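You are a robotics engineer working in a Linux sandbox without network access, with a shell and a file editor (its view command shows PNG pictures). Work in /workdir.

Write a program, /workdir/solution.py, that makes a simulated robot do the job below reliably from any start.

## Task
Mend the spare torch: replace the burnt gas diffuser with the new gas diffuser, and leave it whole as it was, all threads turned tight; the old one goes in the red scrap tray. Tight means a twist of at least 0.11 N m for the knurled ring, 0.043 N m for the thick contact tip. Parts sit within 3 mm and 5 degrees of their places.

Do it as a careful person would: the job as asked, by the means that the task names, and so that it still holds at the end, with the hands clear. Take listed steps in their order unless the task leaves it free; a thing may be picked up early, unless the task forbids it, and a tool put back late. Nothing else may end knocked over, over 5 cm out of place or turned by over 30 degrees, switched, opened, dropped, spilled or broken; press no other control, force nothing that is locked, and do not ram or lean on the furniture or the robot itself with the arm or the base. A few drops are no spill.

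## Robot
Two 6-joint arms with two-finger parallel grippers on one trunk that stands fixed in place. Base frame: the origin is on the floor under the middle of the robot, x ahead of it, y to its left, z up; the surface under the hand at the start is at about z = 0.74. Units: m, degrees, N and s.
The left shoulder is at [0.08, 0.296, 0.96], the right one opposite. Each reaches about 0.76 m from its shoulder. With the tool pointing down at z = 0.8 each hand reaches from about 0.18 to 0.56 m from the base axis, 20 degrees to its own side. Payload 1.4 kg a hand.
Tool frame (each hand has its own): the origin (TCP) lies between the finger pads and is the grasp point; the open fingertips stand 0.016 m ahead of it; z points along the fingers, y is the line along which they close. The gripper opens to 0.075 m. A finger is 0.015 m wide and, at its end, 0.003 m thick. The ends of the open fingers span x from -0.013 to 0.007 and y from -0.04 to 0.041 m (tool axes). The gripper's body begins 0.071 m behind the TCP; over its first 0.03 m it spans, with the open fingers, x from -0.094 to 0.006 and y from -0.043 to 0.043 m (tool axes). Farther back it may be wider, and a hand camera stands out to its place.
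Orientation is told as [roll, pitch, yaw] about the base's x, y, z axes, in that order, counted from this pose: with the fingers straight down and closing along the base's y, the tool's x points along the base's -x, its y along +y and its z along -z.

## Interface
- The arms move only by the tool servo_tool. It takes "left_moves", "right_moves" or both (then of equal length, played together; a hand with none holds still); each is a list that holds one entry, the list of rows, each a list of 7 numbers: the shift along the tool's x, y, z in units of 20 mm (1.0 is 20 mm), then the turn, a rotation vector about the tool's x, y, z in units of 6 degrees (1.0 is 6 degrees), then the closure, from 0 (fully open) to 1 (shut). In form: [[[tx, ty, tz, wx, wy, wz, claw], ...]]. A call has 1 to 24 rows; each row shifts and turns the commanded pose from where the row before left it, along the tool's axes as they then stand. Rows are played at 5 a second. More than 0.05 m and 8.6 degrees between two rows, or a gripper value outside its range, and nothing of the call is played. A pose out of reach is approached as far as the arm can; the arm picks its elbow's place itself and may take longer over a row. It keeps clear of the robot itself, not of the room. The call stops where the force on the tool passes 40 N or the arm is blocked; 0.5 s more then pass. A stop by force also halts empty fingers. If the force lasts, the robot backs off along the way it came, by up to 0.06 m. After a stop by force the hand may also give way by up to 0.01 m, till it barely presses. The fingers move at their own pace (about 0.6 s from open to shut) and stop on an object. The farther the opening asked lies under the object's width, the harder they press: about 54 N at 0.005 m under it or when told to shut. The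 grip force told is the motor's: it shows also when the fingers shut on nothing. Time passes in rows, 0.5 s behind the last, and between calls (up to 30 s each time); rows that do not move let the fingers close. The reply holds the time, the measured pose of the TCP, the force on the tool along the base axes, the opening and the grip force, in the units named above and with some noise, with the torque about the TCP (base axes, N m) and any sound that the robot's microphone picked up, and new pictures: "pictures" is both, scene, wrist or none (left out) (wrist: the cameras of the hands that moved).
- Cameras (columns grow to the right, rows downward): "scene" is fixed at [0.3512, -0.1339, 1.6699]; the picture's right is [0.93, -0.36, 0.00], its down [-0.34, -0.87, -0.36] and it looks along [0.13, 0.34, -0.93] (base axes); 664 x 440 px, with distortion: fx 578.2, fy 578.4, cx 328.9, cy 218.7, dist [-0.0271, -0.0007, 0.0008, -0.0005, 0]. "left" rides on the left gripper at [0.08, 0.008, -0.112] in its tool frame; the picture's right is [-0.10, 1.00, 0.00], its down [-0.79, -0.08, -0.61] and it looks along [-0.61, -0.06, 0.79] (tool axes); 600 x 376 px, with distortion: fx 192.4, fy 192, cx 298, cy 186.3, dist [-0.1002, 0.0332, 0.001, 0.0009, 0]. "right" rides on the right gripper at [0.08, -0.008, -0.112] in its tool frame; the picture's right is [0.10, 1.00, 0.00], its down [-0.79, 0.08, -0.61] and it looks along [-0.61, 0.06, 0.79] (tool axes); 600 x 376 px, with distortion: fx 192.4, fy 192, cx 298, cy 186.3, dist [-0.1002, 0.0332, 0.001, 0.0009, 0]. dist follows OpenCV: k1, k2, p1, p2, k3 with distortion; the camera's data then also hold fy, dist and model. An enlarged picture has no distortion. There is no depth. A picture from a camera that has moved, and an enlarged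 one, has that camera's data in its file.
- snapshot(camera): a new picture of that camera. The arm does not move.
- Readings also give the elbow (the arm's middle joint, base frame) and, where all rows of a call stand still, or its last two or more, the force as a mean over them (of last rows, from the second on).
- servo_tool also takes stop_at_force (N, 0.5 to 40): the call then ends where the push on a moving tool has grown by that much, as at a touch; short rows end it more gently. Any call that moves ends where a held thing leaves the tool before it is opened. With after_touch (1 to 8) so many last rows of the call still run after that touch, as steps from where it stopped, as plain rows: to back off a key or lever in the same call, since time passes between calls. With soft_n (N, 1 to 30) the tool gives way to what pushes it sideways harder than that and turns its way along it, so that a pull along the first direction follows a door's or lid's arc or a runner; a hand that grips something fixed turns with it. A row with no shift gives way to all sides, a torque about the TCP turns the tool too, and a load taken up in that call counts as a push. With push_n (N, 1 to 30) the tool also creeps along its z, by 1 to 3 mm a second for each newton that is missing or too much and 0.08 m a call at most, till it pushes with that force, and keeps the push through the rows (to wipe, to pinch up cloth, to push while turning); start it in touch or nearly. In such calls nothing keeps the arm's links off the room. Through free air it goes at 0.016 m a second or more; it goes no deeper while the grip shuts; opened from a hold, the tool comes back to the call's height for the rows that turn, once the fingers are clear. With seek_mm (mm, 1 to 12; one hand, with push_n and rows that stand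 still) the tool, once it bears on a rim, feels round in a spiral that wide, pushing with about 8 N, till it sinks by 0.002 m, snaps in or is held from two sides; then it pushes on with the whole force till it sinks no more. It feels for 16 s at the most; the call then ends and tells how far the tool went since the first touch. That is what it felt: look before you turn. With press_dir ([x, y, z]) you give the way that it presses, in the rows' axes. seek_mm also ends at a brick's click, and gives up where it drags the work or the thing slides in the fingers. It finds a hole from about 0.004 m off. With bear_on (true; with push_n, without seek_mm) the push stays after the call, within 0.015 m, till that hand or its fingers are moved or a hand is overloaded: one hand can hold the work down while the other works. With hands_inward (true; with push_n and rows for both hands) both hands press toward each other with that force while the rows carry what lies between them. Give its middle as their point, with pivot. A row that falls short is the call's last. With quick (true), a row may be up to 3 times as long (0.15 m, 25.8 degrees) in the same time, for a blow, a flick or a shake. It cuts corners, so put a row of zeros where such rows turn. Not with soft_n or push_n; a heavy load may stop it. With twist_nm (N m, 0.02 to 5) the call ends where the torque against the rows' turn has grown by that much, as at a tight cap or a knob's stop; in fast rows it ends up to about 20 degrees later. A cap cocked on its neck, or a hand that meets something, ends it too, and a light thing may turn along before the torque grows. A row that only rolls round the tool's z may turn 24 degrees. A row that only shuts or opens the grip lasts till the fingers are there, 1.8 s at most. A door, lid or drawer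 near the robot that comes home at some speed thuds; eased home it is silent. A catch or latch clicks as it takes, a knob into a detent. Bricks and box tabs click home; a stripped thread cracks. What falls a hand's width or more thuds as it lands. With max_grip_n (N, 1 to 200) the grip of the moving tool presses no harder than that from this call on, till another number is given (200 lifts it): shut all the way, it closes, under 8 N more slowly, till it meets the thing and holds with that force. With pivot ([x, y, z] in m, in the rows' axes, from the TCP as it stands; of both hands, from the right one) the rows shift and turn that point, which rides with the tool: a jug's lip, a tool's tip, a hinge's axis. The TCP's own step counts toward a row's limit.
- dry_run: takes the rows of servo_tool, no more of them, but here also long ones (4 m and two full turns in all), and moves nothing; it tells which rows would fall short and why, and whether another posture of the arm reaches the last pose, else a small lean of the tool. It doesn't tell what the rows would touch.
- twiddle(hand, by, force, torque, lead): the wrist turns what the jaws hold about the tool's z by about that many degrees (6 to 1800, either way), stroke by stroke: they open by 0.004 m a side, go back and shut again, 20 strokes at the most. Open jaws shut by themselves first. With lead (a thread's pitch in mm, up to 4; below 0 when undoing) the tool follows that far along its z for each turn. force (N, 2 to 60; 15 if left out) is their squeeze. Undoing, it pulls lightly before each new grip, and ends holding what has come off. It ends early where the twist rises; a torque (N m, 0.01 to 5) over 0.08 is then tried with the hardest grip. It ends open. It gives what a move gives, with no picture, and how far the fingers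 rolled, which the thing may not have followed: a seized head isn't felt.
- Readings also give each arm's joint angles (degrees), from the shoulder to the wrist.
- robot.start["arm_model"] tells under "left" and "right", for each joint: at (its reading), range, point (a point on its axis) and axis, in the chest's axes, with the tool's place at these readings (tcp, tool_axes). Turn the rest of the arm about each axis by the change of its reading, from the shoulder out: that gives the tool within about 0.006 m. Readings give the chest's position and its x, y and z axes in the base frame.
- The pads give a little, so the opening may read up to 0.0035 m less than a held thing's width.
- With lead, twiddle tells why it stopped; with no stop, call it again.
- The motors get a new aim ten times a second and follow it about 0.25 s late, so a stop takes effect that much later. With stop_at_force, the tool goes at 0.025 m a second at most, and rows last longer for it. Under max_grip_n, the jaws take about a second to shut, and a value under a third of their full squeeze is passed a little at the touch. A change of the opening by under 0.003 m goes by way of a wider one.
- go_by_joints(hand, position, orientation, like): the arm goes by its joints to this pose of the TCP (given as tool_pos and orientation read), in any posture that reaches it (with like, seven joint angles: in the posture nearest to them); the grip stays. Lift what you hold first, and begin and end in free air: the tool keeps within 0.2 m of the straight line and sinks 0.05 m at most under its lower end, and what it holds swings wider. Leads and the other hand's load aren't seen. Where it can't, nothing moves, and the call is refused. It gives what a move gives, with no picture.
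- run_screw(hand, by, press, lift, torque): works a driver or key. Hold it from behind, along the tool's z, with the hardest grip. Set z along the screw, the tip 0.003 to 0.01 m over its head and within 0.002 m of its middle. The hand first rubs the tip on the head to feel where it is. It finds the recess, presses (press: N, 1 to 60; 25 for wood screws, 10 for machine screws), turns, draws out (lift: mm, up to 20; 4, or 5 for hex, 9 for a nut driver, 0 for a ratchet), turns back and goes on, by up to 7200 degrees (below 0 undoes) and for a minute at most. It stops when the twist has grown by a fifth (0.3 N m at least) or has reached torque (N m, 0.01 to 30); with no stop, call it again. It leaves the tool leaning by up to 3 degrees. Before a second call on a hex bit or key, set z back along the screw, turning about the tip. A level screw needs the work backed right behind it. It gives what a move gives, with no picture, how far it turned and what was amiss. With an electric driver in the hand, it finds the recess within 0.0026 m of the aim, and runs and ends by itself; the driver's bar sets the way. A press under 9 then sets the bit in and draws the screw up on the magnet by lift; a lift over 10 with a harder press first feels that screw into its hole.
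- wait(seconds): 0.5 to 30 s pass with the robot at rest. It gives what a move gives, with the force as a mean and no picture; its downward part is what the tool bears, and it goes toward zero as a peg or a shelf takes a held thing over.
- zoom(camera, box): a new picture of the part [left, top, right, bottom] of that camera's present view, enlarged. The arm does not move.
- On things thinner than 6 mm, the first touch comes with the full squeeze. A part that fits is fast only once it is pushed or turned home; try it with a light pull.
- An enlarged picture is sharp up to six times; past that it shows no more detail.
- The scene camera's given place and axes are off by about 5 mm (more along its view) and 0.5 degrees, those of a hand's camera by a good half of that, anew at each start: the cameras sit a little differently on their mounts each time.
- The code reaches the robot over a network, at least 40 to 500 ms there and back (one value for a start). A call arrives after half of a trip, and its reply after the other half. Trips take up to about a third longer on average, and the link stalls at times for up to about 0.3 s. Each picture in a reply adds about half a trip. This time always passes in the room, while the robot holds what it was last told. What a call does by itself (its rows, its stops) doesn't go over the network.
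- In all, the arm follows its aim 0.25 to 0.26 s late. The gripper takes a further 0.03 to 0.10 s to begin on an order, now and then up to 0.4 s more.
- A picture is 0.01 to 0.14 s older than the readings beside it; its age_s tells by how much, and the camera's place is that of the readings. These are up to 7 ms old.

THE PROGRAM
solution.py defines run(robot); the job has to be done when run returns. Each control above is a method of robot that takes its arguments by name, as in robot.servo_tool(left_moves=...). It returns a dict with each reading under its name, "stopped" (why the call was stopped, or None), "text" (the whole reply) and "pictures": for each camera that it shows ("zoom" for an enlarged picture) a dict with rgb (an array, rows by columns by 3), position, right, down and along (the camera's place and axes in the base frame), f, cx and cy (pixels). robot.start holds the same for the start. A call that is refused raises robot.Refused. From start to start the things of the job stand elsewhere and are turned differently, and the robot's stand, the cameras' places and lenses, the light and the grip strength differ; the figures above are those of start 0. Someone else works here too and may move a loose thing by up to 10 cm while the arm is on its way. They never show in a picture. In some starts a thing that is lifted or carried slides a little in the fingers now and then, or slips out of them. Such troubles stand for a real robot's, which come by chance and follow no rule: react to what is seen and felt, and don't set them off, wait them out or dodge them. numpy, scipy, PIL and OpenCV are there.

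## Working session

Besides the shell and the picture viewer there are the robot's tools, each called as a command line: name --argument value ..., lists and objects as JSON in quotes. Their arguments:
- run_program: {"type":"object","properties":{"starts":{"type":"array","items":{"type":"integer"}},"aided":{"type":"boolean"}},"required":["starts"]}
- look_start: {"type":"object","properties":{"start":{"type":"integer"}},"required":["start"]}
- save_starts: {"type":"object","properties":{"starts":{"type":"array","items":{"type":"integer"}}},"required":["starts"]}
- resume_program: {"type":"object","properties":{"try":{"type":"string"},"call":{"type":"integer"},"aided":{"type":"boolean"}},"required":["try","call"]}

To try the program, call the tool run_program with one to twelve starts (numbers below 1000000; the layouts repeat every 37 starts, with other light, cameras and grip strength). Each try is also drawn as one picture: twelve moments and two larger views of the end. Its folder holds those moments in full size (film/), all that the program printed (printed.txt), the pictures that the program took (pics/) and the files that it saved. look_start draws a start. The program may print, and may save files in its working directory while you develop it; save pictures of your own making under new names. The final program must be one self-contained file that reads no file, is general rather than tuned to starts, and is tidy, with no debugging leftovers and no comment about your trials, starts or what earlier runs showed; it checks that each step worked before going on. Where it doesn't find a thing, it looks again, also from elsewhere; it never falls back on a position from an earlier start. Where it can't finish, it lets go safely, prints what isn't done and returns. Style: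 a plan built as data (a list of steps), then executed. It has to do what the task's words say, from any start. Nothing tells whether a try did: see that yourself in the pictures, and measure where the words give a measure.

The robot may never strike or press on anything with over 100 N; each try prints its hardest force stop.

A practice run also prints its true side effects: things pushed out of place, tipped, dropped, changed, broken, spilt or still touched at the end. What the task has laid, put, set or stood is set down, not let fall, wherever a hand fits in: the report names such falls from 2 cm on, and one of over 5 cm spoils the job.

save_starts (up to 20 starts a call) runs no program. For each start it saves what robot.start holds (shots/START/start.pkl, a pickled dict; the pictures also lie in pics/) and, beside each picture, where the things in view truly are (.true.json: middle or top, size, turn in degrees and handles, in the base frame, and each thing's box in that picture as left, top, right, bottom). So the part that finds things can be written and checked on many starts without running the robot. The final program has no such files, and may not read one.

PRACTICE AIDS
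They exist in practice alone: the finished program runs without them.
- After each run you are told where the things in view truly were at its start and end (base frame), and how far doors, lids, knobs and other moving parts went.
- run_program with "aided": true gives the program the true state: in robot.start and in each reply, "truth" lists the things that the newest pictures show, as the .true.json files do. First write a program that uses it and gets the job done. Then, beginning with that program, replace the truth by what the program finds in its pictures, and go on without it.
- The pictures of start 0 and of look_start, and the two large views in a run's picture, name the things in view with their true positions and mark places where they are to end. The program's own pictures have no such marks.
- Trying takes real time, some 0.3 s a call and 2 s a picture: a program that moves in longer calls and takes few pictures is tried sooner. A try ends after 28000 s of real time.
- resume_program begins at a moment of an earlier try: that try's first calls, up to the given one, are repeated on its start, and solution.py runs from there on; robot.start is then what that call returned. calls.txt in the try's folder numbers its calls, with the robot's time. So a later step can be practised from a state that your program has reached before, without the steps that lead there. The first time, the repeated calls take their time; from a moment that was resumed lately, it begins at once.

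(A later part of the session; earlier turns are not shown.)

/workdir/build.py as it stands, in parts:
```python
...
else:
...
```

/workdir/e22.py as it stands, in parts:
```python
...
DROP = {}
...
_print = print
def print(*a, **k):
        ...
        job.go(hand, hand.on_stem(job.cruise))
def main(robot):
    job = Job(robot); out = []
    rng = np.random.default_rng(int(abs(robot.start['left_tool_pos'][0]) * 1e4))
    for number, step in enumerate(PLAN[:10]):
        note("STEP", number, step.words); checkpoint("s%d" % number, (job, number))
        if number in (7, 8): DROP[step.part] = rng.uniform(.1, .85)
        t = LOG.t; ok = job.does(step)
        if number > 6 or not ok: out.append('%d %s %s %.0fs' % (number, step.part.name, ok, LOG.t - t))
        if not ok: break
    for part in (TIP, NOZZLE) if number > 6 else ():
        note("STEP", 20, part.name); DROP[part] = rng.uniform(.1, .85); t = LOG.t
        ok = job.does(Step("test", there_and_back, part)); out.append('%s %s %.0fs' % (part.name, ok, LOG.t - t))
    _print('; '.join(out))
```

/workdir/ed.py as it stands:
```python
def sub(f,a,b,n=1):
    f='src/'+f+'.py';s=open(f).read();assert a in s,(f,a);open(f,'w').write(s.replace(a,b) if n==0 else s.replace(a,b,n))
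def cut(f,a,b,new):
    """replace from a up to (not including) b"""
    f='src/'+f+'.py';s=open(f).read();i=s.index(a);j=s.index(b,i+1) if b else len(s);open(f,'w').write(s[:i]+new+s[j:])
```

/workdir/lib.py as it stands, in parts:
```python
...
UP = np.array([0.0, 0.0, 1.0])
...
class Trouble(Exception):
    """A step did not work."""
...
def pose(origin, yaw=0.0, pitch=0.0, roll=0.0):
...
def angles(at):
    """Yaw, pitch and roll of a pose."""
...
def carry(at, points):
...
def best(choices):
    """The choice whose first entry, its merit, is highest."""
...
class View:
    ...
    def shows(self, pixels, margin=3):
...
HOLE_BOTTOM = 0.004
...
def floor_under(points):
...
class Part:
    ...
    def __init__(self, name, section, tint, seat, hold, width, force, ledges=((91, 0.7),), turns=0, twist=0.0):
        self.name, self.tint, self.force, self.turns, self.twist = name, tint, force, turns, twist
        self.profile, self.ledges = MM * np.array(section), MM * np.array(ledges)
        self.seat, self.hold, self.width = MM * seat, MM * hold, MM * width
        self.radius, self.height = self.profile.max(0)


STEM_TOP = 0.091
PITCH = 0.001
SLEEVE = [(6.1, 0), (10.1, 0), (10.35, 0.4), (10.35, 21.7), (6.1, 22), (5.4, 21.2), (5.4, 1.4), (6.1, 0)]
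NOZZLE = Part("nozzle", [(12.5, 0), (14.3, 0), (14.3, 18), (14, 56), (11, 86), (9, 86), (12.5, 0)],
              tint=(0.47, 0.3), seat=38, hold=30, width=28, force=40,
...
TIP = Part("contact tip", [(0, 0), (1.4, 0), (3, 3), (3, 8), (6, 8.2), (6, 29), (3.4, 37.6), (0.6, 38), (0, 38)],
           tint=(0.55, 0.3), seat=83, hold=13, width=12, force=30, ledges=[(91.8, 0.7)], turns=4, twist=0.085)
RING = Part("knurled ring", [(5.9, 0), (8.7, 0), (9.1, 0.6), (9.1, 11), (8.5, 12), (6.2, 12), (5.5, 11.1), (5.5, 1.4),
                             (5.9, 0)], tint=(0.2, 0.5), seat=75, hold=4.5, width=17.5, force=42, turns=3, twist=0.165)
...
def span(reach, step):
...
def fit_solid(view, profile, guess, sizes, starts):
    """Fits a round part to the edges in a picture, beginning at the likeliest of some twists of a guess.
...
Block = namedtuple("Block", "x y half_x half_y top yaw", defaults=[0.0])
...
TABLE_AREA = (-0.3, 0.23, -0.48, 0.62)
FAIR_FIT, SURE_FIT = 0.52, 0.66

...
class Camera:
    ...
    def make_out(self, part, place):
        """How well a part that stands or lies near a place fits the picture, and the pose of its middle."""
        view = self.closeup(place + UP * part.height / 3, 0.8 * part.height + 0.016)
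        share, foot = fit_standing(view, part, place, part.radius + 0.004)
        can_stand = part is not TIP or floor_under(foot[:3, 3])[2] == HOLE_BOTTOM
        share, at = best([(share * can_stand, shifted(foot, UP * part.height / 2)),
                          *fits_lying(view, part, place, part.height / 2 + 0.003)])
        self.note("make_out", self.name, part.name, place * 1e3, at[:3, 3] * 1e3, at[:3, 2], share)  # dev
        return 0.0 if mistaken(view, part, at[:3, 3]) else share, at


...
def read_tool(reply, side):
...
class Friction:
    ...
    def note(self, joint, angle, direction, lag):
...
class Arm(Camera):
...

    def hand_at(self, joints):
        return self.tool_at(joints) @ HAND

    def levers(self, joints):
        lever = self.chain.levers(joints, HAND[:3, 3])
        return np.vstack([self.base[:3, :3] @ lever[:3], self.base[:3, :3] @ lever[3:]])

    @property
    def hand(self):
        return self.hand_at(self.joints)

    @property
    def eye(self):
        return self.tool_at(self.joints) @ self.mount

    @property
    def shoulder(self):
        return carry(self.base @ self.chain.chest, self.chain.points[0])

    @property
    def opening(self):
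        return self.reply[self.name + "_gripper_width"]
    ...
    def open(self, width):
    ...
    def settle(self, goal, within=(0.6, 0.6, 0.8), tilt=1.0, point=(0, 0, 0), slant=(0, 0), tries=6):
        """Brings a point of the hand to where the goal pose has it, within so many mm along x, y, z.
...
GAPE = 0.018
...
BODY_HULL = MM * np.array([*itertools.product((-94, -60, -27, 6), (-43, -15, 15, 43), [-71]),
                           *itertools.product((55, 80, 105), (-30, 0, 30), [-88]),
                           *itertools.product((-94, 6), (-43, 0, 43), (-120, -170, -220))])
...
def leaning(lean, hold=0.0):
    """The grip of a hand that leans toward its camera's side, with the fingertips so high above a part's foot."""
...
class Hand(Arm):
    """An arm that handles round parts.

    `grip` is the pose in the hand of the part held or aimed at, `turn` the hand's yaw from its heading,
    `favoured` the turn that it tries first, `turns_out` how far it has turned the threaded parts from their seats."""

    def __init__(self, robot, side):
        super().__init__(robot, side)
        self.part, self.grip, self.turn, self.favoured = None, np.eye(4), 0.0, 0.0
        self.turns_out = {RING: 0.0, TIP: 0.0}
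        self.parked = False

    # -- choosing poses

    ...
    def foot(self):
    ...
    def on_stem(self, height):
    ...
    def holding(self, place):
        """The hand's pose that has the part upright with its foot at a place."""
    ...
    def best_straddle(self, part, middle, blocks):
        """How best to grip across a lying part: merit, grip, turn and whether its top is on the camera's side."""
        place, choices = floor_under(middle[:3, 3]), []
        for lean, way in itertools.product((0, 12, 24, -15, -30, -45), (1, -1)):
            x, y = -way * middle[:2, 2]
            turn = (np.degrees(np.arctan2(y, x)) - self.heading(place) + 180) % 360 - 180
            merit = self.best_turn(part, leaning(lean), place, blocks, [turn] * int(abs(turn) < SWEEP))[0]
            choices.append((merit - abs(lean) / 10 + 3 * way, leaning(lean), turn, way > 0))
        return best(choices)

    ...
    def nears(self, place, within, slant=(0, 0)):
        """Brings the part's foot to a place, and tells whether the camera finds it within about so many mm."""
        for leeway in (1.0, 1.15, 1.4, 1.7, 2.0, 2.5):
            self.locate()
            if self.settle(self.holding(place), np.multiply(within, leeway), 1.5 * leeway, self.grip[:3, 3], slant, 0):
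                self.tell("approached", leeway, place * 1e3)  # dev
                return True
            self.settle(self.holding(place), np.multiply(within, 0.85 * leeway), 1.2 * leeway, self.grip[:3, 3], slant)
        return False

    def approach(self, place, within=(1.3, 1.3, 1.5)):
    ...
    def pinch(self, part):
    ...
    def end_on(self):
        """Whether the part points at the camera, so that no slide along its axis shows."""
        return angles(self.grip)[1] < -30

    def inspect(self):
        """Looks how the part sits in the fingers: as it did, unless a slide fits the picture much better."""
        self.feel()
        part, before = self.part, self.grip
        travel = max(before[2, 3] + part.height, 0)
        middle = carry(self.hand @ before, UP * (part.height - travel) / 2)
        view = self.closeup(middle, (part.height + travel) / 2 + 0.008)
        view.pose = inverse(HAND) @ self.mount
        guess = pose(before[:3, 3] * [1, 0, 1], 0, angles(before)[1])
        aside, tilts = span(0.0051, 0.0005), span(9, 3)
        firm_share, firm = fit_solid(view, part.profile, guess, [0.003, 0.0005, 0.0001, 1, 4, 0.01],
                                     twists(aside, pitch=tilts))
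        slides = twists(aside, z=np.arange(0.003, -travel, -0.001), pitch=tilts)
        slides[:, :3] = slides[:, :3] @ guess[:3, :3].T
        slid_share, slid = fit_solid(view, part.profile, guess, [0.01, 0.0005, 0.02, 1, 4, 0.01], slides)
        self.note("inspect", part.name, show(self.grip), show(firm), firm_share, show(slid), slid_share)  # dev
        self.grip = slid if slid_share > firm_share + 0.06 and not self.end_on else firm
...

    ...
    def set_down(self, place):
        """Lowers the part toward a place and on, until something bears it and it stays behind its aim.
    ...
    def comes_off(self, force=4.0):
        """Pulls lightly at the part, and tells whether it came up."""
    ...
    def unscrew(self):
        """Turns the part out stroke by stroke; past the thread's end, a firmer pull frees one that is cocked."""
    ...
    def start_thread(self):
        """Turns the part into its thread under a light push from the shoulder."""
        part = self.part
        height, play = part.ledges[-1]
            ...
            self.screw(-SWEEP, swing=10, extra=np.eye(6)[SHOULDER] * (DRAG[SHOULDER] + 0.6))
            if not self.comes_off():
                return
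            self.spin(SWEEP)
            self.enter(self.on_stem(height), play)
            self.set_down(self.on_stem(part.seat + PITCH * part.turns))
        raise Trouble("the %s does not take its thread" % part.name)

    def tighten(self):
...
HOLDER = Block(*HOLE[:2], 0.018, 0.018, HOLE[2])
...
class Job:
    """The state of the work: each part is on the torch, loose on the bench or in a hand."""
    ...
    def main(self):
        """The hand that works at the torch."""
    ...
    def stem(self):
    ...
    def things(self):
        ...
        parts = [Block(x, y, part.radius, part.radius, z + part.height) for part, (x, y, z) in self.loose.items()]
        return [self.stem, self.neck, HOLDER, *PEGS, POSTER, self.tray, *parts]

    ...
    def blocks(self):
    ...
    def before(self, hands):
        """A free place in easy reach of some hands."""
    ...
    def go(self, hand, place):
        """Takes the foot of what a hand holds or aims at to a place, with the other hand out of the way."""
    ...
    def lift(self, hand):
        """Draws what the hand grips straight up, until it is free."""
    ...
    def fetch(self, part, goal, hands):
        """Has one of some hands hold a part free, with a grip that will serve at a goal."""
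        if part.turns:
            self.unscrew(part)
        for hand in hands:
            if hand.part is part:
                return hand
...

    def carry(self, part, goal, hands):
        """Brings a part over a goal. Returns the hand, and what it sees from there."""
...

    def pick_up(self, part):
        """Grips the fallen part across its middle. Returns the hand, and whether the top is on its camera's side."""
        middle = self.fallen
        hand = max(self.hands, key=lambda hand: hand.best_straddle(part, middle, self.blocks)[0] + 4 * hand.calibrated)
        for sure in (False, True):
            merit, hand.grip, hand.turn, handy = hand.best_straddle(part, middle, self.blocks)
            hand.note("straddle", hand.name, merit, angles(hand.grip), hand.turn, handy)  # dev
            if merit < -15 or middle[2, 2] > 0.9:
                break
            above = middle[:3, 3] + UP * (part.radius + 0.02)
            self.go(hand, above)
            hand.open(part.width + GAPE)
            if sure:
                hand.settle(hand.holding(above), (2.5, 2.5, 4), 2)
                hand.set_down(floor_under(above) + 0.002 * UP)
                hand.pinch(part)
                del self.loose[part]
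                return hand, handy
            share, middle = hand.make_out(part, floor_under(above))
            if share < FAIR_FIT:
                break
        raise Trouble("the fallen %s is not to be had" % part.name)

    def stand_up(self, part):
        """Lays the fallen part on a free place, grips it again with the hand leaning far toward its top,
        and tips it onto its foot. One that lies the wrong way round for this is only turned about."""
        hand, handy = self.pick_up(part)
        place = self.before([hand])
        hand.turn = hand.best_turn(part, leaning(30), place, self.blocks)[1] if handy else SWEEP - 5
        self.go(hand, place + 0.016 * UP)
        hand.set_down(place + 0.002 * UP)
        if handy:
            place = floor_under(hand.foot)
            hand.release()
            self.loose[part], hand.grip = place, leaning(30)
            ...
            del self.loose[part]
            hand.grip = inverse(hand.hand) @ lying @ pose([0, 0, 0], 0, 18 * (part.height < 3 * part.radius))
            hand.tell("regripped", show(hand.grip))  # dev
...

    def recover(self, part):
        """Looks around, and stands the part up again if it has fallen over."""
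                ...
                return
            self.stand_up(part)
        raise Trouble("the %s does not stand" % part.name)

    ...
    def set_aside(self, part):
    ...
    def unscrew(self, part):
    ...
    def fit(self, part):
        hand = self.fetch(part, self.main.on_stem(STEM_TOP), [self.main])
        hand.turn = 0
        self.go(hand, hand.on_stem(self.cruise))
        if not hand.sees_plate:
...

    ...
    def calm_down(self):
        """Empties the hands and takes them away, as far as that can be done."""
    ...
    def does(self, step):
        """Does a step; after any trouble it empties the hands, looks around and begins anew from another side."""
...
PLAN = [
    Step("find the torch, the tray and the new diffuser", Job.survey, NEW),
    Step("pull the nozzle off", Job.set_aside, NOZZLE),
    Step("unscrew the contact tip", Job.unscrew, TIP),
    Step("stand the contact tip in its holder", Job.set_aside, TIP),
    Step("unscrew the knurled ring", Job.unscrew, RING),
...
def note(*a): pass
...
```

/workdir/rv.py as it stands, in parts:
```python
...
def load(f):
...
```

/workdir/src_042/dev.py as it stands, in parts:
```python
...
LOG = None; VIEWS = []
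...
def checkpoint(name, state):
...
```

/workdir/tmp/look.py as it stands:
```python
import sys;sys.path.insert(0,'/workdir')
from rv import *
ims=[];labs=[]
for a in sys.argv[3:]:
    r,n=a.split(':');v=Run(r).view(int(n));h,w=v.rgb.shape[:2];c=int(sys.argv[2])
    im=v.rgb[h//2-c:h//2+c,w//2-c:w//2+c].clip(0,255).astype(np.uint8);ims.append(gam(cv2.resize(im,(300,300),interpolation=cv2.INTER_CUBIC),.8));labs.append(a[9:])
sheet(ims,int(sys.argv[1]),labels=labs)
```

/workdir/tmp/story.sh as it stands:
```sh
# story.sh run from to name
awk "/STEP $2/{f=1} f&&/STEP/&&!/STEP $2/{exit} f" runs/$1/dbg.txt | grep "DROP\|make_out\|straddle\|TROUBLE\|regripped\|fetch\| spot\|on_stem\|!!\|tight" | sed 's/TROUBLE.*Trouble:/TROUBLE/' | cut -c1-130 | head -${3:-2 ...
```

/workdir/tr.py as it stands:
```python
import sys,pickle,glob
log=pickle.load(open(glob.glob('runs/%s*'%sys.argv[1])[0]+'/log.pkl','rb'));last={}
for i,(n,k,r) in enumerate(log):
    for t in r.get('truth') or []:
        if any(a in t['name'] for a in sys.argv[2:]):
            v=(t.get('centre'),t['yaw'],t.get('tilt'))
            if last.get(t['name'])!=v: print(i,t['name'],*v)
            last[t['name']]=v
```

View /workdir/tmp/m.png

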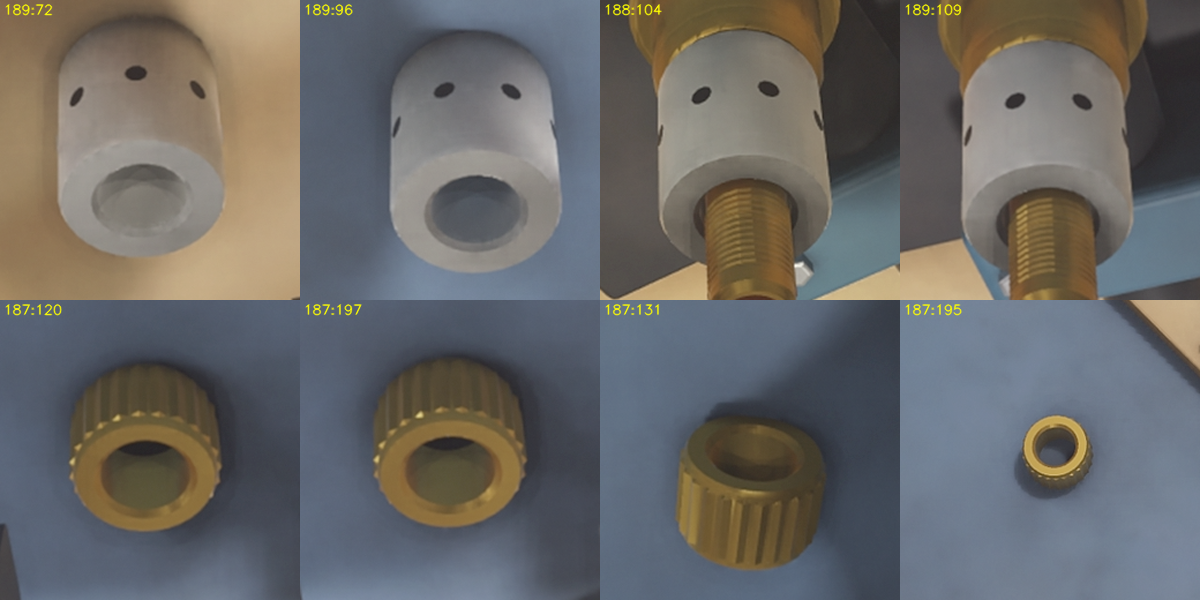

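```bash
cd /workdir && for s in 187 191 192 190 194; do echo "== $s"; sh tmp/story.sh 043_start$s "20 contact" 200 | grep -v "make_out.* 0\.[0-4][0-9]*$\|make_out.* 0$\|fetch\| spot\|dropped" | cut -c1-125 | head -13; done; grep -l "take its thread" runs/*/printed.txt
```

```text
== 187
#1689 p346 2931s DROP contact tip [-17.38 107.36 104.38]
#1690 p346 2932s !! servo_tool None ['heard: thud']
#1723 p367 2994s make_out left contact tip [-18.75 108.59 0. ] [-13.93 107.65 15.22] [0.99 -0.13 -0.09] 0.553
#1727 p371 2994s straddle left -12 [0. -0. 0.] 11.7 False
#1732 p373 3013s TROUBLE the fallen contact tip is not to be had
#1762 p395 3074s make_out left contact tip [-13.93 107.65 0. ] [-13.77 107.73 15.18] [0.99 -0.13 -0.1 ] 0.57
#1767 p400 3074s make_out left contact tip [-21. 109.5 0. ] [-7.98 107.47 7.65] [0.99 -0.13 -0.04] 0.544
#1768 p401 3074s straddle left -12.9 [0. -0. 0.] 11.7 False
#1773 p403 3098s TROUBLE the fallen contact tip is not to be had
#1802 p424 3157s make_out left contact tip [-13.77 107.73 0. ] [-8.41 107.08 6.05] [0.99 -0.1 -0.05] 0.583
#1807 p429 3157s make_out left contact tip [-21. 111. 0.] [-7.36 107.38 6.48] [0.99 -0.1 -0.06] 0.577
#1808 p430 3157s straddle left -13.4 [0. -0. 0.] 13.3 False
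#1813 p432 3180s TROUBLE the fallen contact tip is not to be had
== 191
#547 p140 946s DROP contact tip [-9.09 88.35 108.91]
#548 p140 947s !! servo_tool None ['heard: thud']
#560 p145 958s make_out scene contact tip [6. 114. 0.] [11.17 114.26 8.42] [0.77 0.63 0.03] 0.787
#560 p145 958s straddle left -9.91 [0. -0. 0.] 58.2 False
#566 p147 979s make_out left contact tip [11.17 114.26 0. ] [11.19 114.07 7.68] [0.78 0.63 0.02] 0.778
#566 p147 979s straddle left -9.8 [0. -0. 0.] 57.9 False
#577 p148 1003s TROUBLE the contact tip is not in the fingers
#585 p150 1013s make_out scene contact tip [13.79 113.46 0. ] [12.37 112.83 7.97] [0.77 0.64 0.03] 0.77
#585 p150 1013s straddle left -6.83 [0. -0. 0.] 58.8 False
#591 p152 1026s make_out left contact tip [12.37 112.83 0. ] [12.39 112.88 7.07] [0.78 0.63 0.01] 0.801
#591 p152 1026s straddle left -6.54 [0. -0. 0.] 57.7 False
#602 p153 1050s TROUBLE the contact tip is not in the fingers
#610 p155 1060s make_out scene contact tip [16.21 112.06 0. ] [13.54 111.39 8.39] [0.77 0.64 0.03] 0.771
== 192
#700 p181 1259s DROP contact tip [-14.73 86.58 108.97]
#701 p181 1261s !! servo_tool None ['heard: thud']
#742 p205 1338s make_out right contact tip [-15.75 88.11 0. ] [-14.06 91.67 17.67] [-0.39 -0.92 0.02] 0.571
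#744 p207 1338s make_out right contact tip [-6. 112.5 0. ] [-9. 101.59 7.87] [-0.42 -0.91 -0. ] 0.58
#751 p214 1338s straddle right 3.41 [0. 24. 0.] 21 True
#757 p216 1370s TROUBLE the fallen contact tip is not to be had
#771 p224 1399s make_out left contact tip [-9. 101.59 0. ] [-12.26 84.25 15.09] [-0.7 0.71 0.09] 0.505
#796 p242 1453s make_out right contact tip [-9. 101.59 0. ] [-10.88 98.2 8.23] [-0.42 -0.9 -0.13] 0.653
#798 p244 1453s make_out right contact tip [-6. 112.5 0. ] [-13.81 90.63 16.03] [-0.41 -0.91 -0.05] 0.634
#804 p250 1453s make_out right contact tip [-16.5 87. 0. ] [-13.21 88.8 16.94] [-0.4 -0.91 -0.05] 0.58
#806 p252 1453s straddle left 6.59 [0. -0. 0.] 86.1 True
#815 p254 1494s TROUBLE the fallen contact tip is not to be had
#855 p281 1580s make_out right contact tip [-10.88 98.2 0. ] [-9.88 100.37 7.49] [-0.44 -0.9 -0.06] 0.607
== 190
#585 p160 978s DROP contact tip [-1.38 12.58 111.09]
#595 p162 991s on_stem scene contact tip [-3.45 -0.54 86.39] 0.63 0.149
#600 p167 991s make_out scene contact tip [-129. 181.5 -10. ] [-128.57 175.82 6.57] [0.68 -0.73 -0.08] 0.737
#600 p167 991s straddle left 6.88 [0. -0. 0.] -42.4 False
#606 p169 1013s make_out left contact tip [-128.57 175.82 -10. ] [-127.46 180.1 -1.56] [0.66 -0.75 -0.02] 0.701
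#606 p169 1013s straddle left 6.76 [0. -0. 0.] -44.8 False
#635 p174 1068s make_out scene contact tip [-103.96 182.18 -10. ] [-104.82 182.51 -1.6 ] [-0.03 1. 0.02] 0.757
#635 p174 1068s straddle left 9.23 [0. -15. 0.] -85.3 True
#641 p176 1080s make_out left contact tip [-104.82 182.51 -10. ] [-104.16 184.91 -1.03] [-0.03 1. -0.02] 0.75
#641 p176 1080s straddle left 9.2 [0. -15. 0.] -86 True
#666 p178 1131s regripped [24.8 1.7 -11.5 0.3 -59.6 1.2] [-104. 173.5 -6.6 45.3 -30.4 0.2] foot [-86.1 194.14 -4. ] [0. 0.1 0
#744 p211 1274s TROUBLE the contact tip does not go into its place
#771 p220 1316s make_out scene contact tip [-16.45 133.83 4. ] [-16.98 133.66 23. ] [-0. -0. 1.] 0.75
== 194
#421 p126 713s DROP contact tip [-7.57 31.84 106.93]
#434 p131 726s make_out scene contact tip [36. 55.5 11.8] [26.92 59.82 28.19] [0.88 -0.47 0.01] 0.793
#434 p131 726s straddle left 0.283 [0. 24. 0.] -17.2 False
#440 p133 746s make_out left contact tip [26.92 59.82 11.8 ] [28.53 61.27 19.84] [0.88 -0.47 0.01] 0.807
#440 p133 746s straddle left 0.896 [0. 24. 0.] -17.1 False
#465 p138 791s make_out scene contact tip [-100. 139.52 -10. ] [-102.7 141.03 6.46] [-0.08 1. -0. ] 0.779
#465 p138 791s straddle left 9.23 [0. -15. 0.] -85.4 True
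#471 p140 804s make_out left contact tip [-102.7 141.03 -10. ] [-100.24 140.44 -3.3 ] [-0.08 1. 0.01] 0.741
#471 p140 804s straddle left 9.24 [0. -15. 0.] -85.2 True
#490 p142 841s TROUBLE a place is out of the left arm's reach
#495 p144 849s make_out scene contact tip [-101.57 141.06 -10. ] [-104.33 140.92 6.03] [-0.76 0.64 -0.03] 0.813
#495 p144 849s straddle left 11 [0. -0. 0.] -40.2 True
#501 p146 861s make_out left contact tip [-104.33 140.92 -10. ] [-103.53 141.55 -0. ] [-0.77 0.64 0.03] 0.794
```

```bash
cd /workdir && python3 tmp/look.py 4 170 043_start187:348 043_start187:373 043_start191:145 043_start191:147 043_start192:183 043_start192:216 043_start190:180 043_start190:190; awk '/regripped .24.8/,/TROUBLE/' runs/043_start190/dbg.txt | grep "heaved\|inspect" | cut -c1-150 | head -20; python3 tr.py 043_start190 "contact tip" | awk '$1>670 && NR%5==0' | cut -c1-70 | head -14; awk '/#566 /,/TROUBLE/' runs/043_start191/dbg.txt | grep -v "settle\|locate" | cut -c1-150 | tail -6; grep -m1 "#490 .*TROUBLE" runs/043_start194/dbg.txt
```

```text
#672 p180 1142s inspect contact tip [24.8 1.7 -11.5 0.3 -59.6 1.2] [27.2 -0.3 -11.5 -0.5 -62.2 0.6] 0.606 [25.1 -0.3 -6.9 -0.2 -64.6 0.2] 0.784
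#675 p181 1148s heaved -15.6 -6.36 [-18.6 129.8 41.7 82.5 63.2 1.3] foot [-18.23 131.79 12.19] [-2.4 0.2 4.1] 0 11.2 31.2
#679 p183 1156s inspect contact tip [27.4 -0.3 -11.6 -0.5 -62.2 0.6] [28.2 -0.3 -11.6 -0.3 -63.5 0.4] 0.618 [26.1 -0.4 -7.1 0.2 -65.8 -0.2] 0.667
#686 p185 1169s heaved -14.6 -7.34 [-17.9 132.9 40.7 84.1 64.5 1.7] foot [-17.72 134.56 10.2 ] [-1.2 0.3 3.6] -0.02 11.2 31.1
#690 p187 1177s inspect contact tip [26.6 -0.3 -10.8 -0.3 -63.5 0.4] [27.3 -0.4 -10.8 -0.3 -63.2 0.3] 0.657 [25.9 -0.4 -8. -0.1 -64.7 0.1] 0.745
#695 p189 1185s heaved -16.3 -7.2 [-19.1 129.6 41.3 85.4 65.5 3.1] foot [-19.21 131.08 12.04] [-2.2 -0.3 4.1] 0 11.2 31.2
#699 p191 1193s inspect contact tip [27.3 -0.4 -10.8 -0.3 -63.2 0.3] [27.1 -0.4 -10.8 -0.5 -63.1 0.6] 0.721 [26.7 -0.4 -6.8 0.1 -67. -0.1] 0.696
#705 p193 1204s heaved -14.9 -5.81 [-18.9 132.4 41.2 85.8 64.8 2.7] foot [-18.86 134.19 12.07] [-1.5 -0.2 3.6] -0.04 11.2 31.1
#709 p195 1212s inspect contact tip [27.2 -0.4 -10.9 -0.5 -63.1 0.6] [28.2 -0.4 -10.9 -0.6 -64.6 0.7] 0.725 [27.2 -0.4 -9.7 -0.4 -64.6 0.4] 0.725
#714 p197 1221s heaved -14.7 -6.46 [-16.1 132. 41.4 85.9 66.3 2.6] foot [-16.11 133.34 11.21] [-2.3 -0.6 4.4] -0.03 11.2 31.6
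#718 p199 1228s inspect contact tip [27.5 -0.4 -10.5 -0.6 -64.6 0.7] [27.8 -0.4 -10.5 -0.3 -64.5 0.4] 0.686 [34.4 -0.3 -19.4 -0.8 -63.2 0.8] 0.706
#722 p201 1234s heaved -14.2 -5.8 [-20.2 132.2 41. 83.9 65.5 2.4] foot [-20.05 134.2 11.31] [-1.2 0.1 3.8] -0.03 11.2 31.3
#726 p203 1242s inspect contact tip [27.2 -0.4 -10.2 -0.3 -64.5 0.4] [27.1 -0.4 -10.2 0.1 -63.8 -0.1] 0.706 [26.9 -0.4 -8.3 0.3 -65.7 -0.4] 0.745
#730 p205 1248s heaved -14.6 -5.09 [-18.5 128.3 41.3 85.2 66. 3.3] foot [-18.5 129.98 12.37] [-2.6 -0.4 4.3] -0.04 11.2 31.3
#734 p207 1256s inspect contact tip [27.4 -0.4 -10.4 0.1 -63.8 -0.1] [27.1 -0.4 -10.4 -0.1 -63.7 0.1] 0.686 [35.4 -0.4 -19.3 -0.8 -64.5 0.9] 0.676
#740 p209 1267s heaved -14 -6.5 [-16.4 134.9 39.4 83.7 65.1 1.2] foot [-15.97 136.83 10.4 ] [-0.3 -0.8 2.7] 0.01 11.2 31
#744 p211 1274s inspect contact tip [25.7 -0.4 -9.7 -0.1 -63.7 0.1] [26. -0.4 -9.7 0.1 -63. -0.1] 0.712 [25.9 -0.4 -7.6 0.6 -65.1 -0.6] 0.706
675 thick contact tip [0.433, 0.232, 0.781] 54.0 6
682 thick contact tip [0.44, 0.236, 0.79] 55.0 5
692 thick contact tip [0.437, 0.235, 0.784] 54.0 5
701 thick contact tip [0.441, 0.236, 0.788] 55.0 4
708 thick contact tip [0.435, 0.235, 0.789] 54.0 4
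717 thick contact tip [0.437, 0.236, 0.791] 54.0 5
725 thick contact tip [0.435, 0.235, 0.789] 54.0 5
737 thick contact tip [0.435, 0.236, 0.786] 54.0 5
747 thick contact tip [0.436, 0.234, 0.876] 53.0 3
755 thick contact tip [0.438, 0.234, 0.785] 54.0 2
#566 p147 979s straddle left -9.8 [0. -0. 0.] 57.9 False
#572 p148 993s slid [11.19 114.07 4. ] [13.7 114.1 12.1 39.1 -0.4 -0.3] foot [13.73 114.07 12.09] [-0.2 0.8 7.9] 0 30 0.3
#573 p148 995s slid [11.19 114.07 6.86] [13.8 114.1 12.2 39.2 -0.4 -0.3] foot [13.77 114.12 12.24] [0.8 -0. 8.6] 0.01 30 0
#574 p148 997s slid [11.19 114.07 1.64] [13.9 114.1 11.9 39.1 -0.5 -0.3] foot [13.89 114.08 11.9 ] [0.2 0. 9.8] 0.01 30 0.6
#575 p148 1000s slid [11.19 114.07 -3.59] [13.9 113.9 11.3 39.1 -0.5 -0.3] foot [13.92 113.86 11.27] [-1.1 0.7 11.7] 0 30.2 0.5
#577 p148 1003s TROUBLE hand, handy = self.pick_up(part) ~~~~~~~~~~~~^^^^^^ File "solution.py", line 1625, in pick_up hand.pinch(part) ~~~~~~~~~~^^^^^
#490 p142 841s TROUBLE ~~~~~^^^^^^^^^^^^^^^^^^^^^ File "solution.py", line 1048, in holding return self.eased(pose(place, self.heading(place) + self.turn), self.grip) ~~~~~~~~~~^^^^^^^^^^^^^^^^^^^^^^^^^^^^^^^^^^^^^^^^^^^^^^^^^^^^^^^^^ File "solution.py", line 1044, in eased raise Trouble("a place is out of the %s arm's reach" % self.name) <run_path>.Trouble: a place is out of the left arm's reach
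```

View /workdir/tmp/m.png

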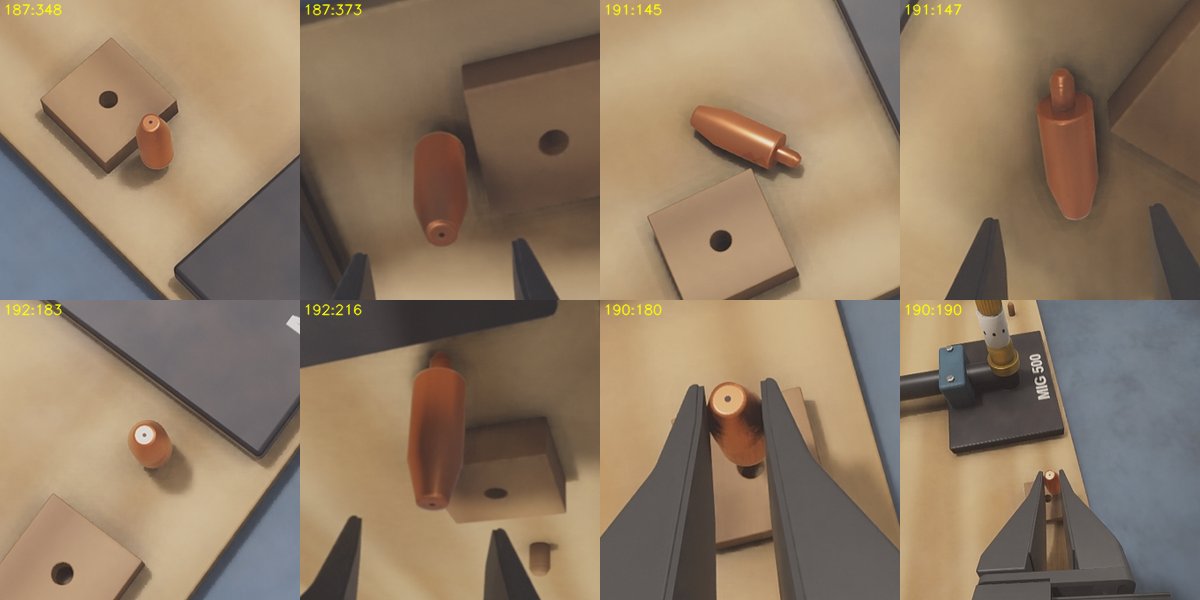

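```bash
cd /workdir && cat > tmp/miss.py <<'E'
import pickle,re,numpy as np,sys,glob
for d in ['runs/042_start113']+sorted(glob.glob('runs/043_start*')):
    log=pickle.load(open(d+'/log.pkl','rb'));txt=open(d+'/dbg.txt').read()
    def tr(i): return [t for t in log[i][2].get('truth') or [] if 'contact tip' in t['name']]
    out=[]
    for m in re.finditer(r'#(\d+) \S+ \S+ (approached).*\[(.*?)\] foot \[(.*?)\]',txt):
        h=np.array(m[3].split(),float)
        if h[4]>40 and tr(int(m[1])): out.append('%.1f/%.1f:%d'%(h[4],h[5],tr(int(m[1]))[0]['tilt']));t=tr(int(m[1]))[0]
    if out: print(d[5:],re.findall(r'regripped \[2.*?(-[56]\d\.\d?) ',txt),' '.join(out))
print(t)
E
python3 tmp/miss.py
```

```text
042_start113 ['-59.7'] 60.1/-0.2:2 59.4/-0.1:2 60.7/-0.1:2 60.6/-0.1:2 60.0/-0.9:1 61.5/0.6:3 61.0/0.4:2 60.9/-0.6:2 61.7/-0.2:2 60.9/-0.6:2 59.8/-0.3:2 60.6/-0.3:2
043_start185 ['-59.5'] 58.7/-0.2:1 59.3/-0.0:1
043_start188 ['-59.9'] 62.2/0.2:2 59.6/0.3:1
043_start190 ['-59.6'] 61.6/-1.3:4 63.3/-1.3:5 63.7/-0.8:5 63.2/-0.6:4 64.9/-1.0:5 64.3/-0.3:5 63.8/-0.5:4 63.7/-0.2:4 60.3/-0.3:2
043_start192 ['-59.8', '-59.8'] 54.7/0.5:85 61.3/-4.8:3
043_start194 ['-59.8'] 60.4/0.8:2
{'name': 'thick contact tip', 'centre': [0.437, 0.287, 0.788], 'size': [0.012, 0.012, 0.038], 'yaw': -117.0, 'tilt': 2, 'foot_top_z': [0.769, 0.808]}
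```

```bash
cd /workdir && cat > tmp/trunk.py <<'E'
import sys;sys.path.insert(0,'/workdir')
from rv import *
ok=[];bad=[]
for d in sorted(glob.glob('runs/043_start*')+glob.glob('runs/033_start*')):
    log=pickle.load(open(d+'/log.pkl','rb'))
    best_={}
    for i,(n,k,r) in enumerate(log):
        if n!='servo_tool': continue
        side='left' if 'left_moves' in k else 'right'
        p=carry(read_tool(r,side),BODY_HULL);q=p[p[:,0].argmin()]
        row=(q.round(3).tolist(),d[5:],i,side)
        if 'would meet' in r['text']: bad.append(row)
        elif side not in best_ or row<best_[side]: best_[side]=row
    ok+=best_.values()
for r in bad[::2]: print('bad',r)
for r in sorted(ok)[:16]: print('ok',r)
E
python3 tmp/trunk.py; python3 tmp/look.py 4 180 043_start193:103 043_start193:104 043_start194:105 043_start187:130
```

```text
bad ([0.17, 0.17, 0.951], '043_start186', 363, 'right')
bad ([0.173, 0.165, 0.947], '043_start186', 383, 'right')
bad ([0.161, 0.336, 0.831], '043_start191', 812, 'left')
bad ([0.132, 0.121, 0.846], '043_start194', 345, 'left')
bad ([0.132, 0.12, 0.845], '043_start194', 350, 'left')
bad ([0.08, 0.206, 0.979], '043_start194', 389, 'right')
ok ([0.071, 0.096, 0.868], '043_start193', 362, 'left')
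ok ([0.084, 0.202, 1.042], '043_start194', 391, 'right')
ok ([0.106, 0.23, 1.041], '043_start194', 400, 'left')
ok ([0.114, 0.078, 0.964], '043_start193', 384, 'right')
ok ([0.142, 0.049, 0.941], '043_start187', 431, 'right')
ok ([0.159, 0.334, 0.87], '043_start191', 805, 'left')
ok ([0.162, 0.37, 0.954], '043_start186', 826, 'left')
ok ([0.164, 0.009, 0.945], '043_start186', 382, 'right')
ok ([0.177, 0.297, 0.943], '043_start192', 1116, 'left')
ok ([0.183, -0.057, 0.941], '043_start188', 327, 'left')
ok ([0.198, -0.097, 0.827], '033_start150', 312, 'right')
ok ([0.2, 0.356, 0.853], '033_start125', 41, 'left')
ok ([0.201, 0.362, 0.852], '033_start130', 42, 'left')
ok ([0.201, 0.363, 0.863], '043_start190', 40, 'left')
ok ([0.203, 0.358, 0.988], '033_start112', 579, 'left')
ok ([0.204, 0.4, 1.035], '043_start185', 541, 'left')
```

View /workdir/tmp/m.png

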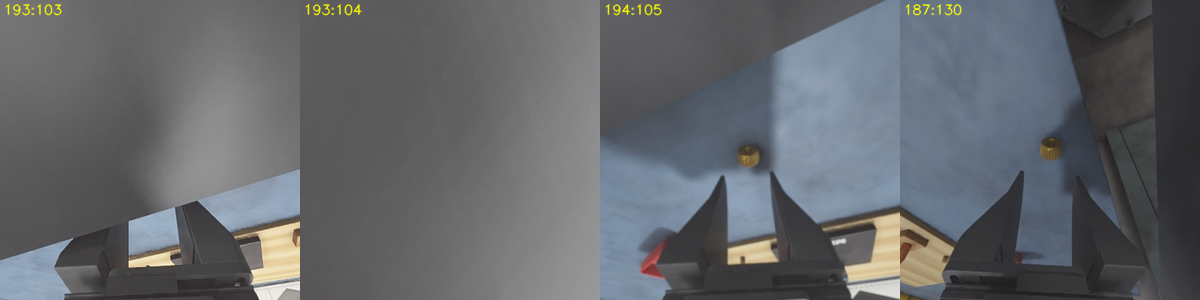

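```bash
cd /workdir && python3 - <<'E'
from ed import *
sub('c_parts','''        can_stand = part is not TIP or floor_under(foot[:3, 3])[2] == HOLE_BOTTOM
''','')
sub('c_parts','(share * can_stand, ','(share, ')
sub('c_parts','0.52, 0.66','0.52, 0.7')
sub('c_parts','''        self.radius, self.height = self.profile.max(0)
''','''        self.radius, self.height = self.profile.max(0)

    @property
    def stubby(self):
        """Whether the part is a short sleeve, whose two ends look alike."""
        return self.height < 3 * self.radius
''')
sub('e_hand','''        aside, tilts = span(0.0051, 0.0005), span(9, 3)
        firm_share, firm = fit_solid(view, part.profile, guess, [0.003, 0.0005, 0.0001, 1, 4, 0.01],
''','''        tilt = 0.3 if self.end_on else 4
        aside, tilts = span(0.0051, 0.0005), span(2.5 * tilt, 3)
        firm_share, firm = fit_solid(view, part.profile, guess, [0.003, 0.0005, 0.0001, 1, tilt, 0.01],
''')
sub('e_hand','so that no slide along its axis shows.','so that neither a slide nor a tilt shows well.')
sub('e_hand','''            choices.append((merit - abs(lean) / 10 + 3 * way, leaning(lean), turn, way > 0))
''','''            handy = way > 0 or part.stubby
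            choices.append((merit - abs(lean) / 10 + 6 * handy, leaning(lean), turn, handy))
''')
sub('e_hand','''    `favoured` the turn that it tries first, `turns_out` how far it has turned the threaded parts from their seats."""''','''    `favoured` the turn that it tries first, `turns_out` how far it has turned the threaded parts from their seats,
    `misses` how often in a row it has failed to pick up a fallen part."""''')
sub('e_hand','''        self.parked = False

    # -- choosing''','''        self.parked, self.misses = False, 0

    # -- choosing''')
sub('e_hand','''        """Turns the part into its thread under a light push from the shoulder."""''','''        """Turns the part into its thread under a light push from the shoulder. Returns whether the thread took."""''')
sub('e_hand','''            if not self.comes_off():
                return
''','''            if not self.comes_off():
                return True
''')
sub('e_hand','''        raise Trouble("the %s does not take its thread" % part.name)
''','''        return False
''')
sub('f_job','''    @property
    def things(self):
        """What stands on the board and the table, as blocks."""''','''    @property
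    def trunk(self):
        return Block(*self.main.base[:2, 3], 0.165, 0.4, 0.5, angles(self.main.base)[0])

    @property
    def things(self):
        """What stands on and at the bench, as blocks."""''')
sub('f_job','[self.stem, self.neck, HOLDER,','[self.stem, self.neck, self.trunk, HOLDER,')
cut('f_job','    def pick_up(self, part):','        place = self.before([hand])','''    def pick_up(self, part):
        """Grips the fallen part across its middle. Returns the hand, and whether the top is on its camera's side."""
        middle = self.fallen
        _, hand = best((hand.best_straddle(part, middle, self.blocks)[0] + 4 * hand.calibrated - 8 * hand.misses, hand)
                       for hand in self.hands)
        hand.misses += 1
        for sure in (False, True):
            merit, hand.grip, hand.turn, handy = hand.best_straddle(part, middle, self.blocks)
            hand.note("straddle", hand.name, merit, angles(hand.grip), hand.turn, handy)  # dev
            if merit < -15 or middle[2, 2] > 0.9:
                break
            above = middle[:3, 3] + UP * (part.radius + 0.02)
            self.go(hand, above)
            hand.open(part.width + GAPE)
            if sure:
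                hand.settle(hand.holding(above), (2.5, 1.5, 4), 2)
                hand.set_down(floor_under(above) + 0.002 * UP)
                if hand.foot[2] > middle[2, 3]:
                    hand.open(part.width + GAPE / 4)
                    hand.set_down(floor_under(above) + 0.002 * UP)
                hand.pinch(part)
                hand.misses = 0
                del self.loose[part]
                return hand, handy
            share, middle = hand.make_out(part, floor_under(above))
            if share < FAIR_FIT:
                break
        raise Trouble("the fallen %s is not to be had" % part.name)

    def tumble(self, hand, handy=True):
        """Lays what a hand holds on a free place, grips it again leaning far over, and tips it by a quarter turn:
        a lying part comes to stand. One that lies the wrong way round for this is only turned about."""
        part = hand.part
''')
sub('f_job','18 * (part.height < 3 * part.radius)','18 * part.stubby')
sub('f_job','self.stand_up(part)','self.tumble(*self.pick_up(part))')
sub('f_job','''    def recover(self, part):''','''    def reject(self, part):
        """Gives up on the thread of the part in the hand. The ring may be upside down, so it is turned over."""
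        if part is RING:
            self.tumble(self.main)
        raise Trouble("the %s does not run true on its thread" % part.name)

    def recover(self, part):''')
sub('f_job','''        if part.turns:
            hand.start_thread()
''','''        if part.turns and not hand.start_thread():
            self.lift(hand)
            self.reject(part)
''')
sub('f_job','''            self.unscrew(part)
            raise Trouble("the %s does not run true on its thread" % part.name)
''','''            self.unscrew(part)
            self.reject(part)
''')
E
python3 build.py lib; cat ck.py; grep -l "run true" runs/*/printed.txt; awk '/^#49[6-9]|^#5[0-2]/' runs/043_start187/dbg.txt | grep "heaved\|slid\|spun" | tail -8 | cut -c1-170
```

```text
import pickle,lib,numpy as np,cv2
class U(pickle.Unpickler):
    def persistent_load(s,i): return None if i=='robot' or i[:3]=='jpg' else eval(i[4:],vars(lib))
def load(f): return U(open(f,'rb')).load()
#513 p152 938s slid [-0.9 1.44 97. ] [-1.7 1.2 100. -30.4 -25.5 0.2] foot [-2.39 1.68 96.56] [1.2 -0.4 0.1] -0.04 16.8 37.8
#519 p154 949s heaved -10.9 -8.06 [0.5 0.6 90.3 -30.4 -25.3 0.1] foot [-0.17 1.1 86.86] [-1.1 1.2 0.9] 0.02 16.8 37.8
#521 p155 951s slid [-0.92 1.81 80. ] [-0.1 0.5 84.5 -30.5 -26. 0.1] foot [-0.77 0.98 81.1 ] [1.7 -1.5 0.2] -0.01 16.8 38.5
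#522 p155 953s slid [-0.92 1.81 74.68] [-0.1 0.2 78.2 -30.5 -25.9 0.1] foot [-0.79 0.65 74.79] [-0.5 0.2 1.6] -0.01 16.8 38.2
#523 p155 955s slid [-0.92 1.81 68.27] [1.1 0.2 78.2 -30.5 -26.1 0. ] foot [0.4 0.61 74.79] [-2.1 1. 4.5] 0.02 16.8 38.7
#524 p155 959s spun -100 -1.27 [-1.9 -2.8 80.2 -129.3 6.5 24.9] foot [0.57 -1.67 77.96] [-0.8 0.6 2.8] 0.03 17.7 40.5
#525 p155 961s heaved 8 0.137 [-1.4 -1.8 80.3 -129.3 6.6 24.9] foot [1.15 -0.58 78.1 ] [2.9 -1.5 -3.1] -0.01 17.7 40.6
#528 p155 967s spun 100 1.09 [-0.7 2. 79.2 67.9 4.1 -25. ] foot [1. 0.99 75.14] [0.2 -0.3 -0.4] -0.01 35.3 0
```

```bash
cd /workdir && python3 - <<'E'
from ed import *
sub('f_job','''        hand = self.fetch(part, self.main.on_stem(STEM_TOP), [self.main])
        hand.turn = 0
''','''        """Puts a part on the stem. A threaded one that was only to be had aslant is first gripped anew."""
        hand = self.fetch(part, self.main.on_stem(STEM_TOP), [self.main])
        if part.turns and angles(hand.grip)[1] > 10:
            self.set_aside(part)
            self.fetch(part, hand.on_stem(STEM_TOP), [hand])
        hand.turn = 0
''')
E
python3 build.py lib; grep -h "inspect \(knurled\|contact\)" runs/033_start*/dbg.txt runs/04[12]_start*/dbg.txt | python3 -c "
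import sys,re,numpy as np
v=[float(re.findall(r'\[(.*?)\]',l)[1].split()[4]) for l in sys.stdin];print(len(v),np.sort(v)[-25:])"
python3 - <<'E'
import ck;from lib import *
for s,p,ax in ((186,(-239.6,105.4,-1),(.11,-.99)),(193,(-248.6,-5.5,-1),(.93,-.36)),(194,(-200,-42,-1),(-.96,.27)),(187,(-269,74,-1),(-.48,-.87)),(194,(-269,8,-1),(.8,.6))):
    job,_=ck.load('runs/043_start%d/ck_s8.pkl'%s)
    m=pose(np.array(p)/1e3,np.degrees(np.arctan2(ax[1],ax[0])),90)
    for h in job.hands:
        merit,grip,turn,handy=h.best_straddle(RING,m,job.blocks);print(s,h.name,round(merit,1),angles(grip)[1].round(),round(turn),end=' | ')
    print()
E
```

```text
225 [2.1 2.2 2.3 2.3 2.3 2.4 2.5 2.6 2.6 2.7 2.7 3.2 3.3 3.6 4.1 4.5 4.6 4.8
 4.9 5.  5.3 5.4 5.5 5.6 6.1]Traceback (most recent call last):
  File "<stdin>", line 3, in <module>
  File "/workdir/ck.py", line 4, in load
    def load(f): return U(open(f,'rb')).load()
                        ~~~~~~~~~~~~~~~~~~~~^^
AttributeError: Can't get attribute 'Refused' on <module '__main__' from '<stdin>'>
```

```bash
cd /workdir && python3 - <<'E'
import ck;from lib import *
class Refused(Exception): pass
for s,p,ax in ((186,(-239.6,105.4,-1),(.11,-.99)),(193,(-248.6,-5.5,-1),(.93,-.36)),(194,(-200,-42,-1),(-.96,.27)),(187,(-269,74,-1),(-.48,-.87)),(194,(-269,8,-1),(.8,.6))):
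    job,_=ck.load('runs/043_start%d/ck_s8.pkl'%s)
    m=pose(np.array(p)/1e3,np.degrees(np.arctan2(ax[1],ax[0])),90)
    for h in job.hands:
        merit,grip,turn,handy=h.best_straddle(RING,m,job.blocks);print(s,h.name,round(merit,1),angles(grip)[1].round(),round(turn),end=' | ')
    print()
E
```

```text
186 left 13.6 -15.0 -57 | 186 right 11.7 24.0 24 | 
193 left 11.5 -45.0 39 | 193 right 9.0 -45.0 -90 | 
194 left 12.8 -30.0 29 | 194 right 11.9 12.0 98 | 
187 left 5.7 24.0 -71 | 187 right -20.9 -0.0 -10 | 
194 left -31.0 -45.0 86 | 194 right -100.2 -0.0 -39 | 
```

```bash
cd /workdir && python3 - <<'E'
s=open('e22.py').read()
s=s[:s.index('def main')]+'''def main(robot):
    job = Job(robot); out = []
    seed = int(abs(robot.start['left_tool_pos'][0]) * 1e4); rng = np.random.default_rng(seed)
    for number, step in enumerate(PLAN[:11]):
        note("STEP", number, step.words); checkpoint("s%d" % number, (job, number))
        if number == 8 and seed % 3 == 0:
            try:
                job.tumble(job.fetch(RING, job.loose[RING], [job.main])); job.recover(RING); out.append('flipped')
            except Trouble as t: out.append('flip: %s' % t); job.calm_down()
        elif number in (3, 8, 10): DROP[step.part] = rng.uniform(.1, .95)
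        t = LOG.t; ok = job.does(step)
        if number in (3, 8, 9, 10) or not ok: out.append('%d %s %s %.0fs' % (number, step.part.name, ok, LOG.t - t))
        if not ok: break
    _print('; '.join(out))
'''
open('e23.py','w').write(s)
E
python3 build.py dev e23.py && python3 -c "import solution"; python3 - <<'E'
import pickle,glob
print([(n,n%37) for n in sorted(int(d.split('/')[1]) for d in glob.glob('shots/*')) if n>300 and int(abs(pickle.load(open('shots/%d/start.pkl'%n,'rb'))['left_tool_pos'][0])*1e4)%3==0])
E
```

```text
[(370, 0), (372, 2), (375, 5), (382, 12), (383, 13), (387, 17), (390, 20), (392, 22), (395, 25), (396, 26), (399, 29), (401, 31), (407, 0), (412, 5), (413, 6), (414, 7), (415, 8), (420, 13), (428, 21), (430, 23), (432, 25), (433, 26), (447, 3), (450, 6), (454, 10), (459, 15), (471, 27), (473, 29), (475, 31), (482, 1), (483, 2), (487, 6), (488, 7), (489, 8), (493, 12), (495, 14), (496, 15), (499, 18), (503, 22), (504, 23), (505, 24), (506, 25), (507, 26), (508, 27)]
```

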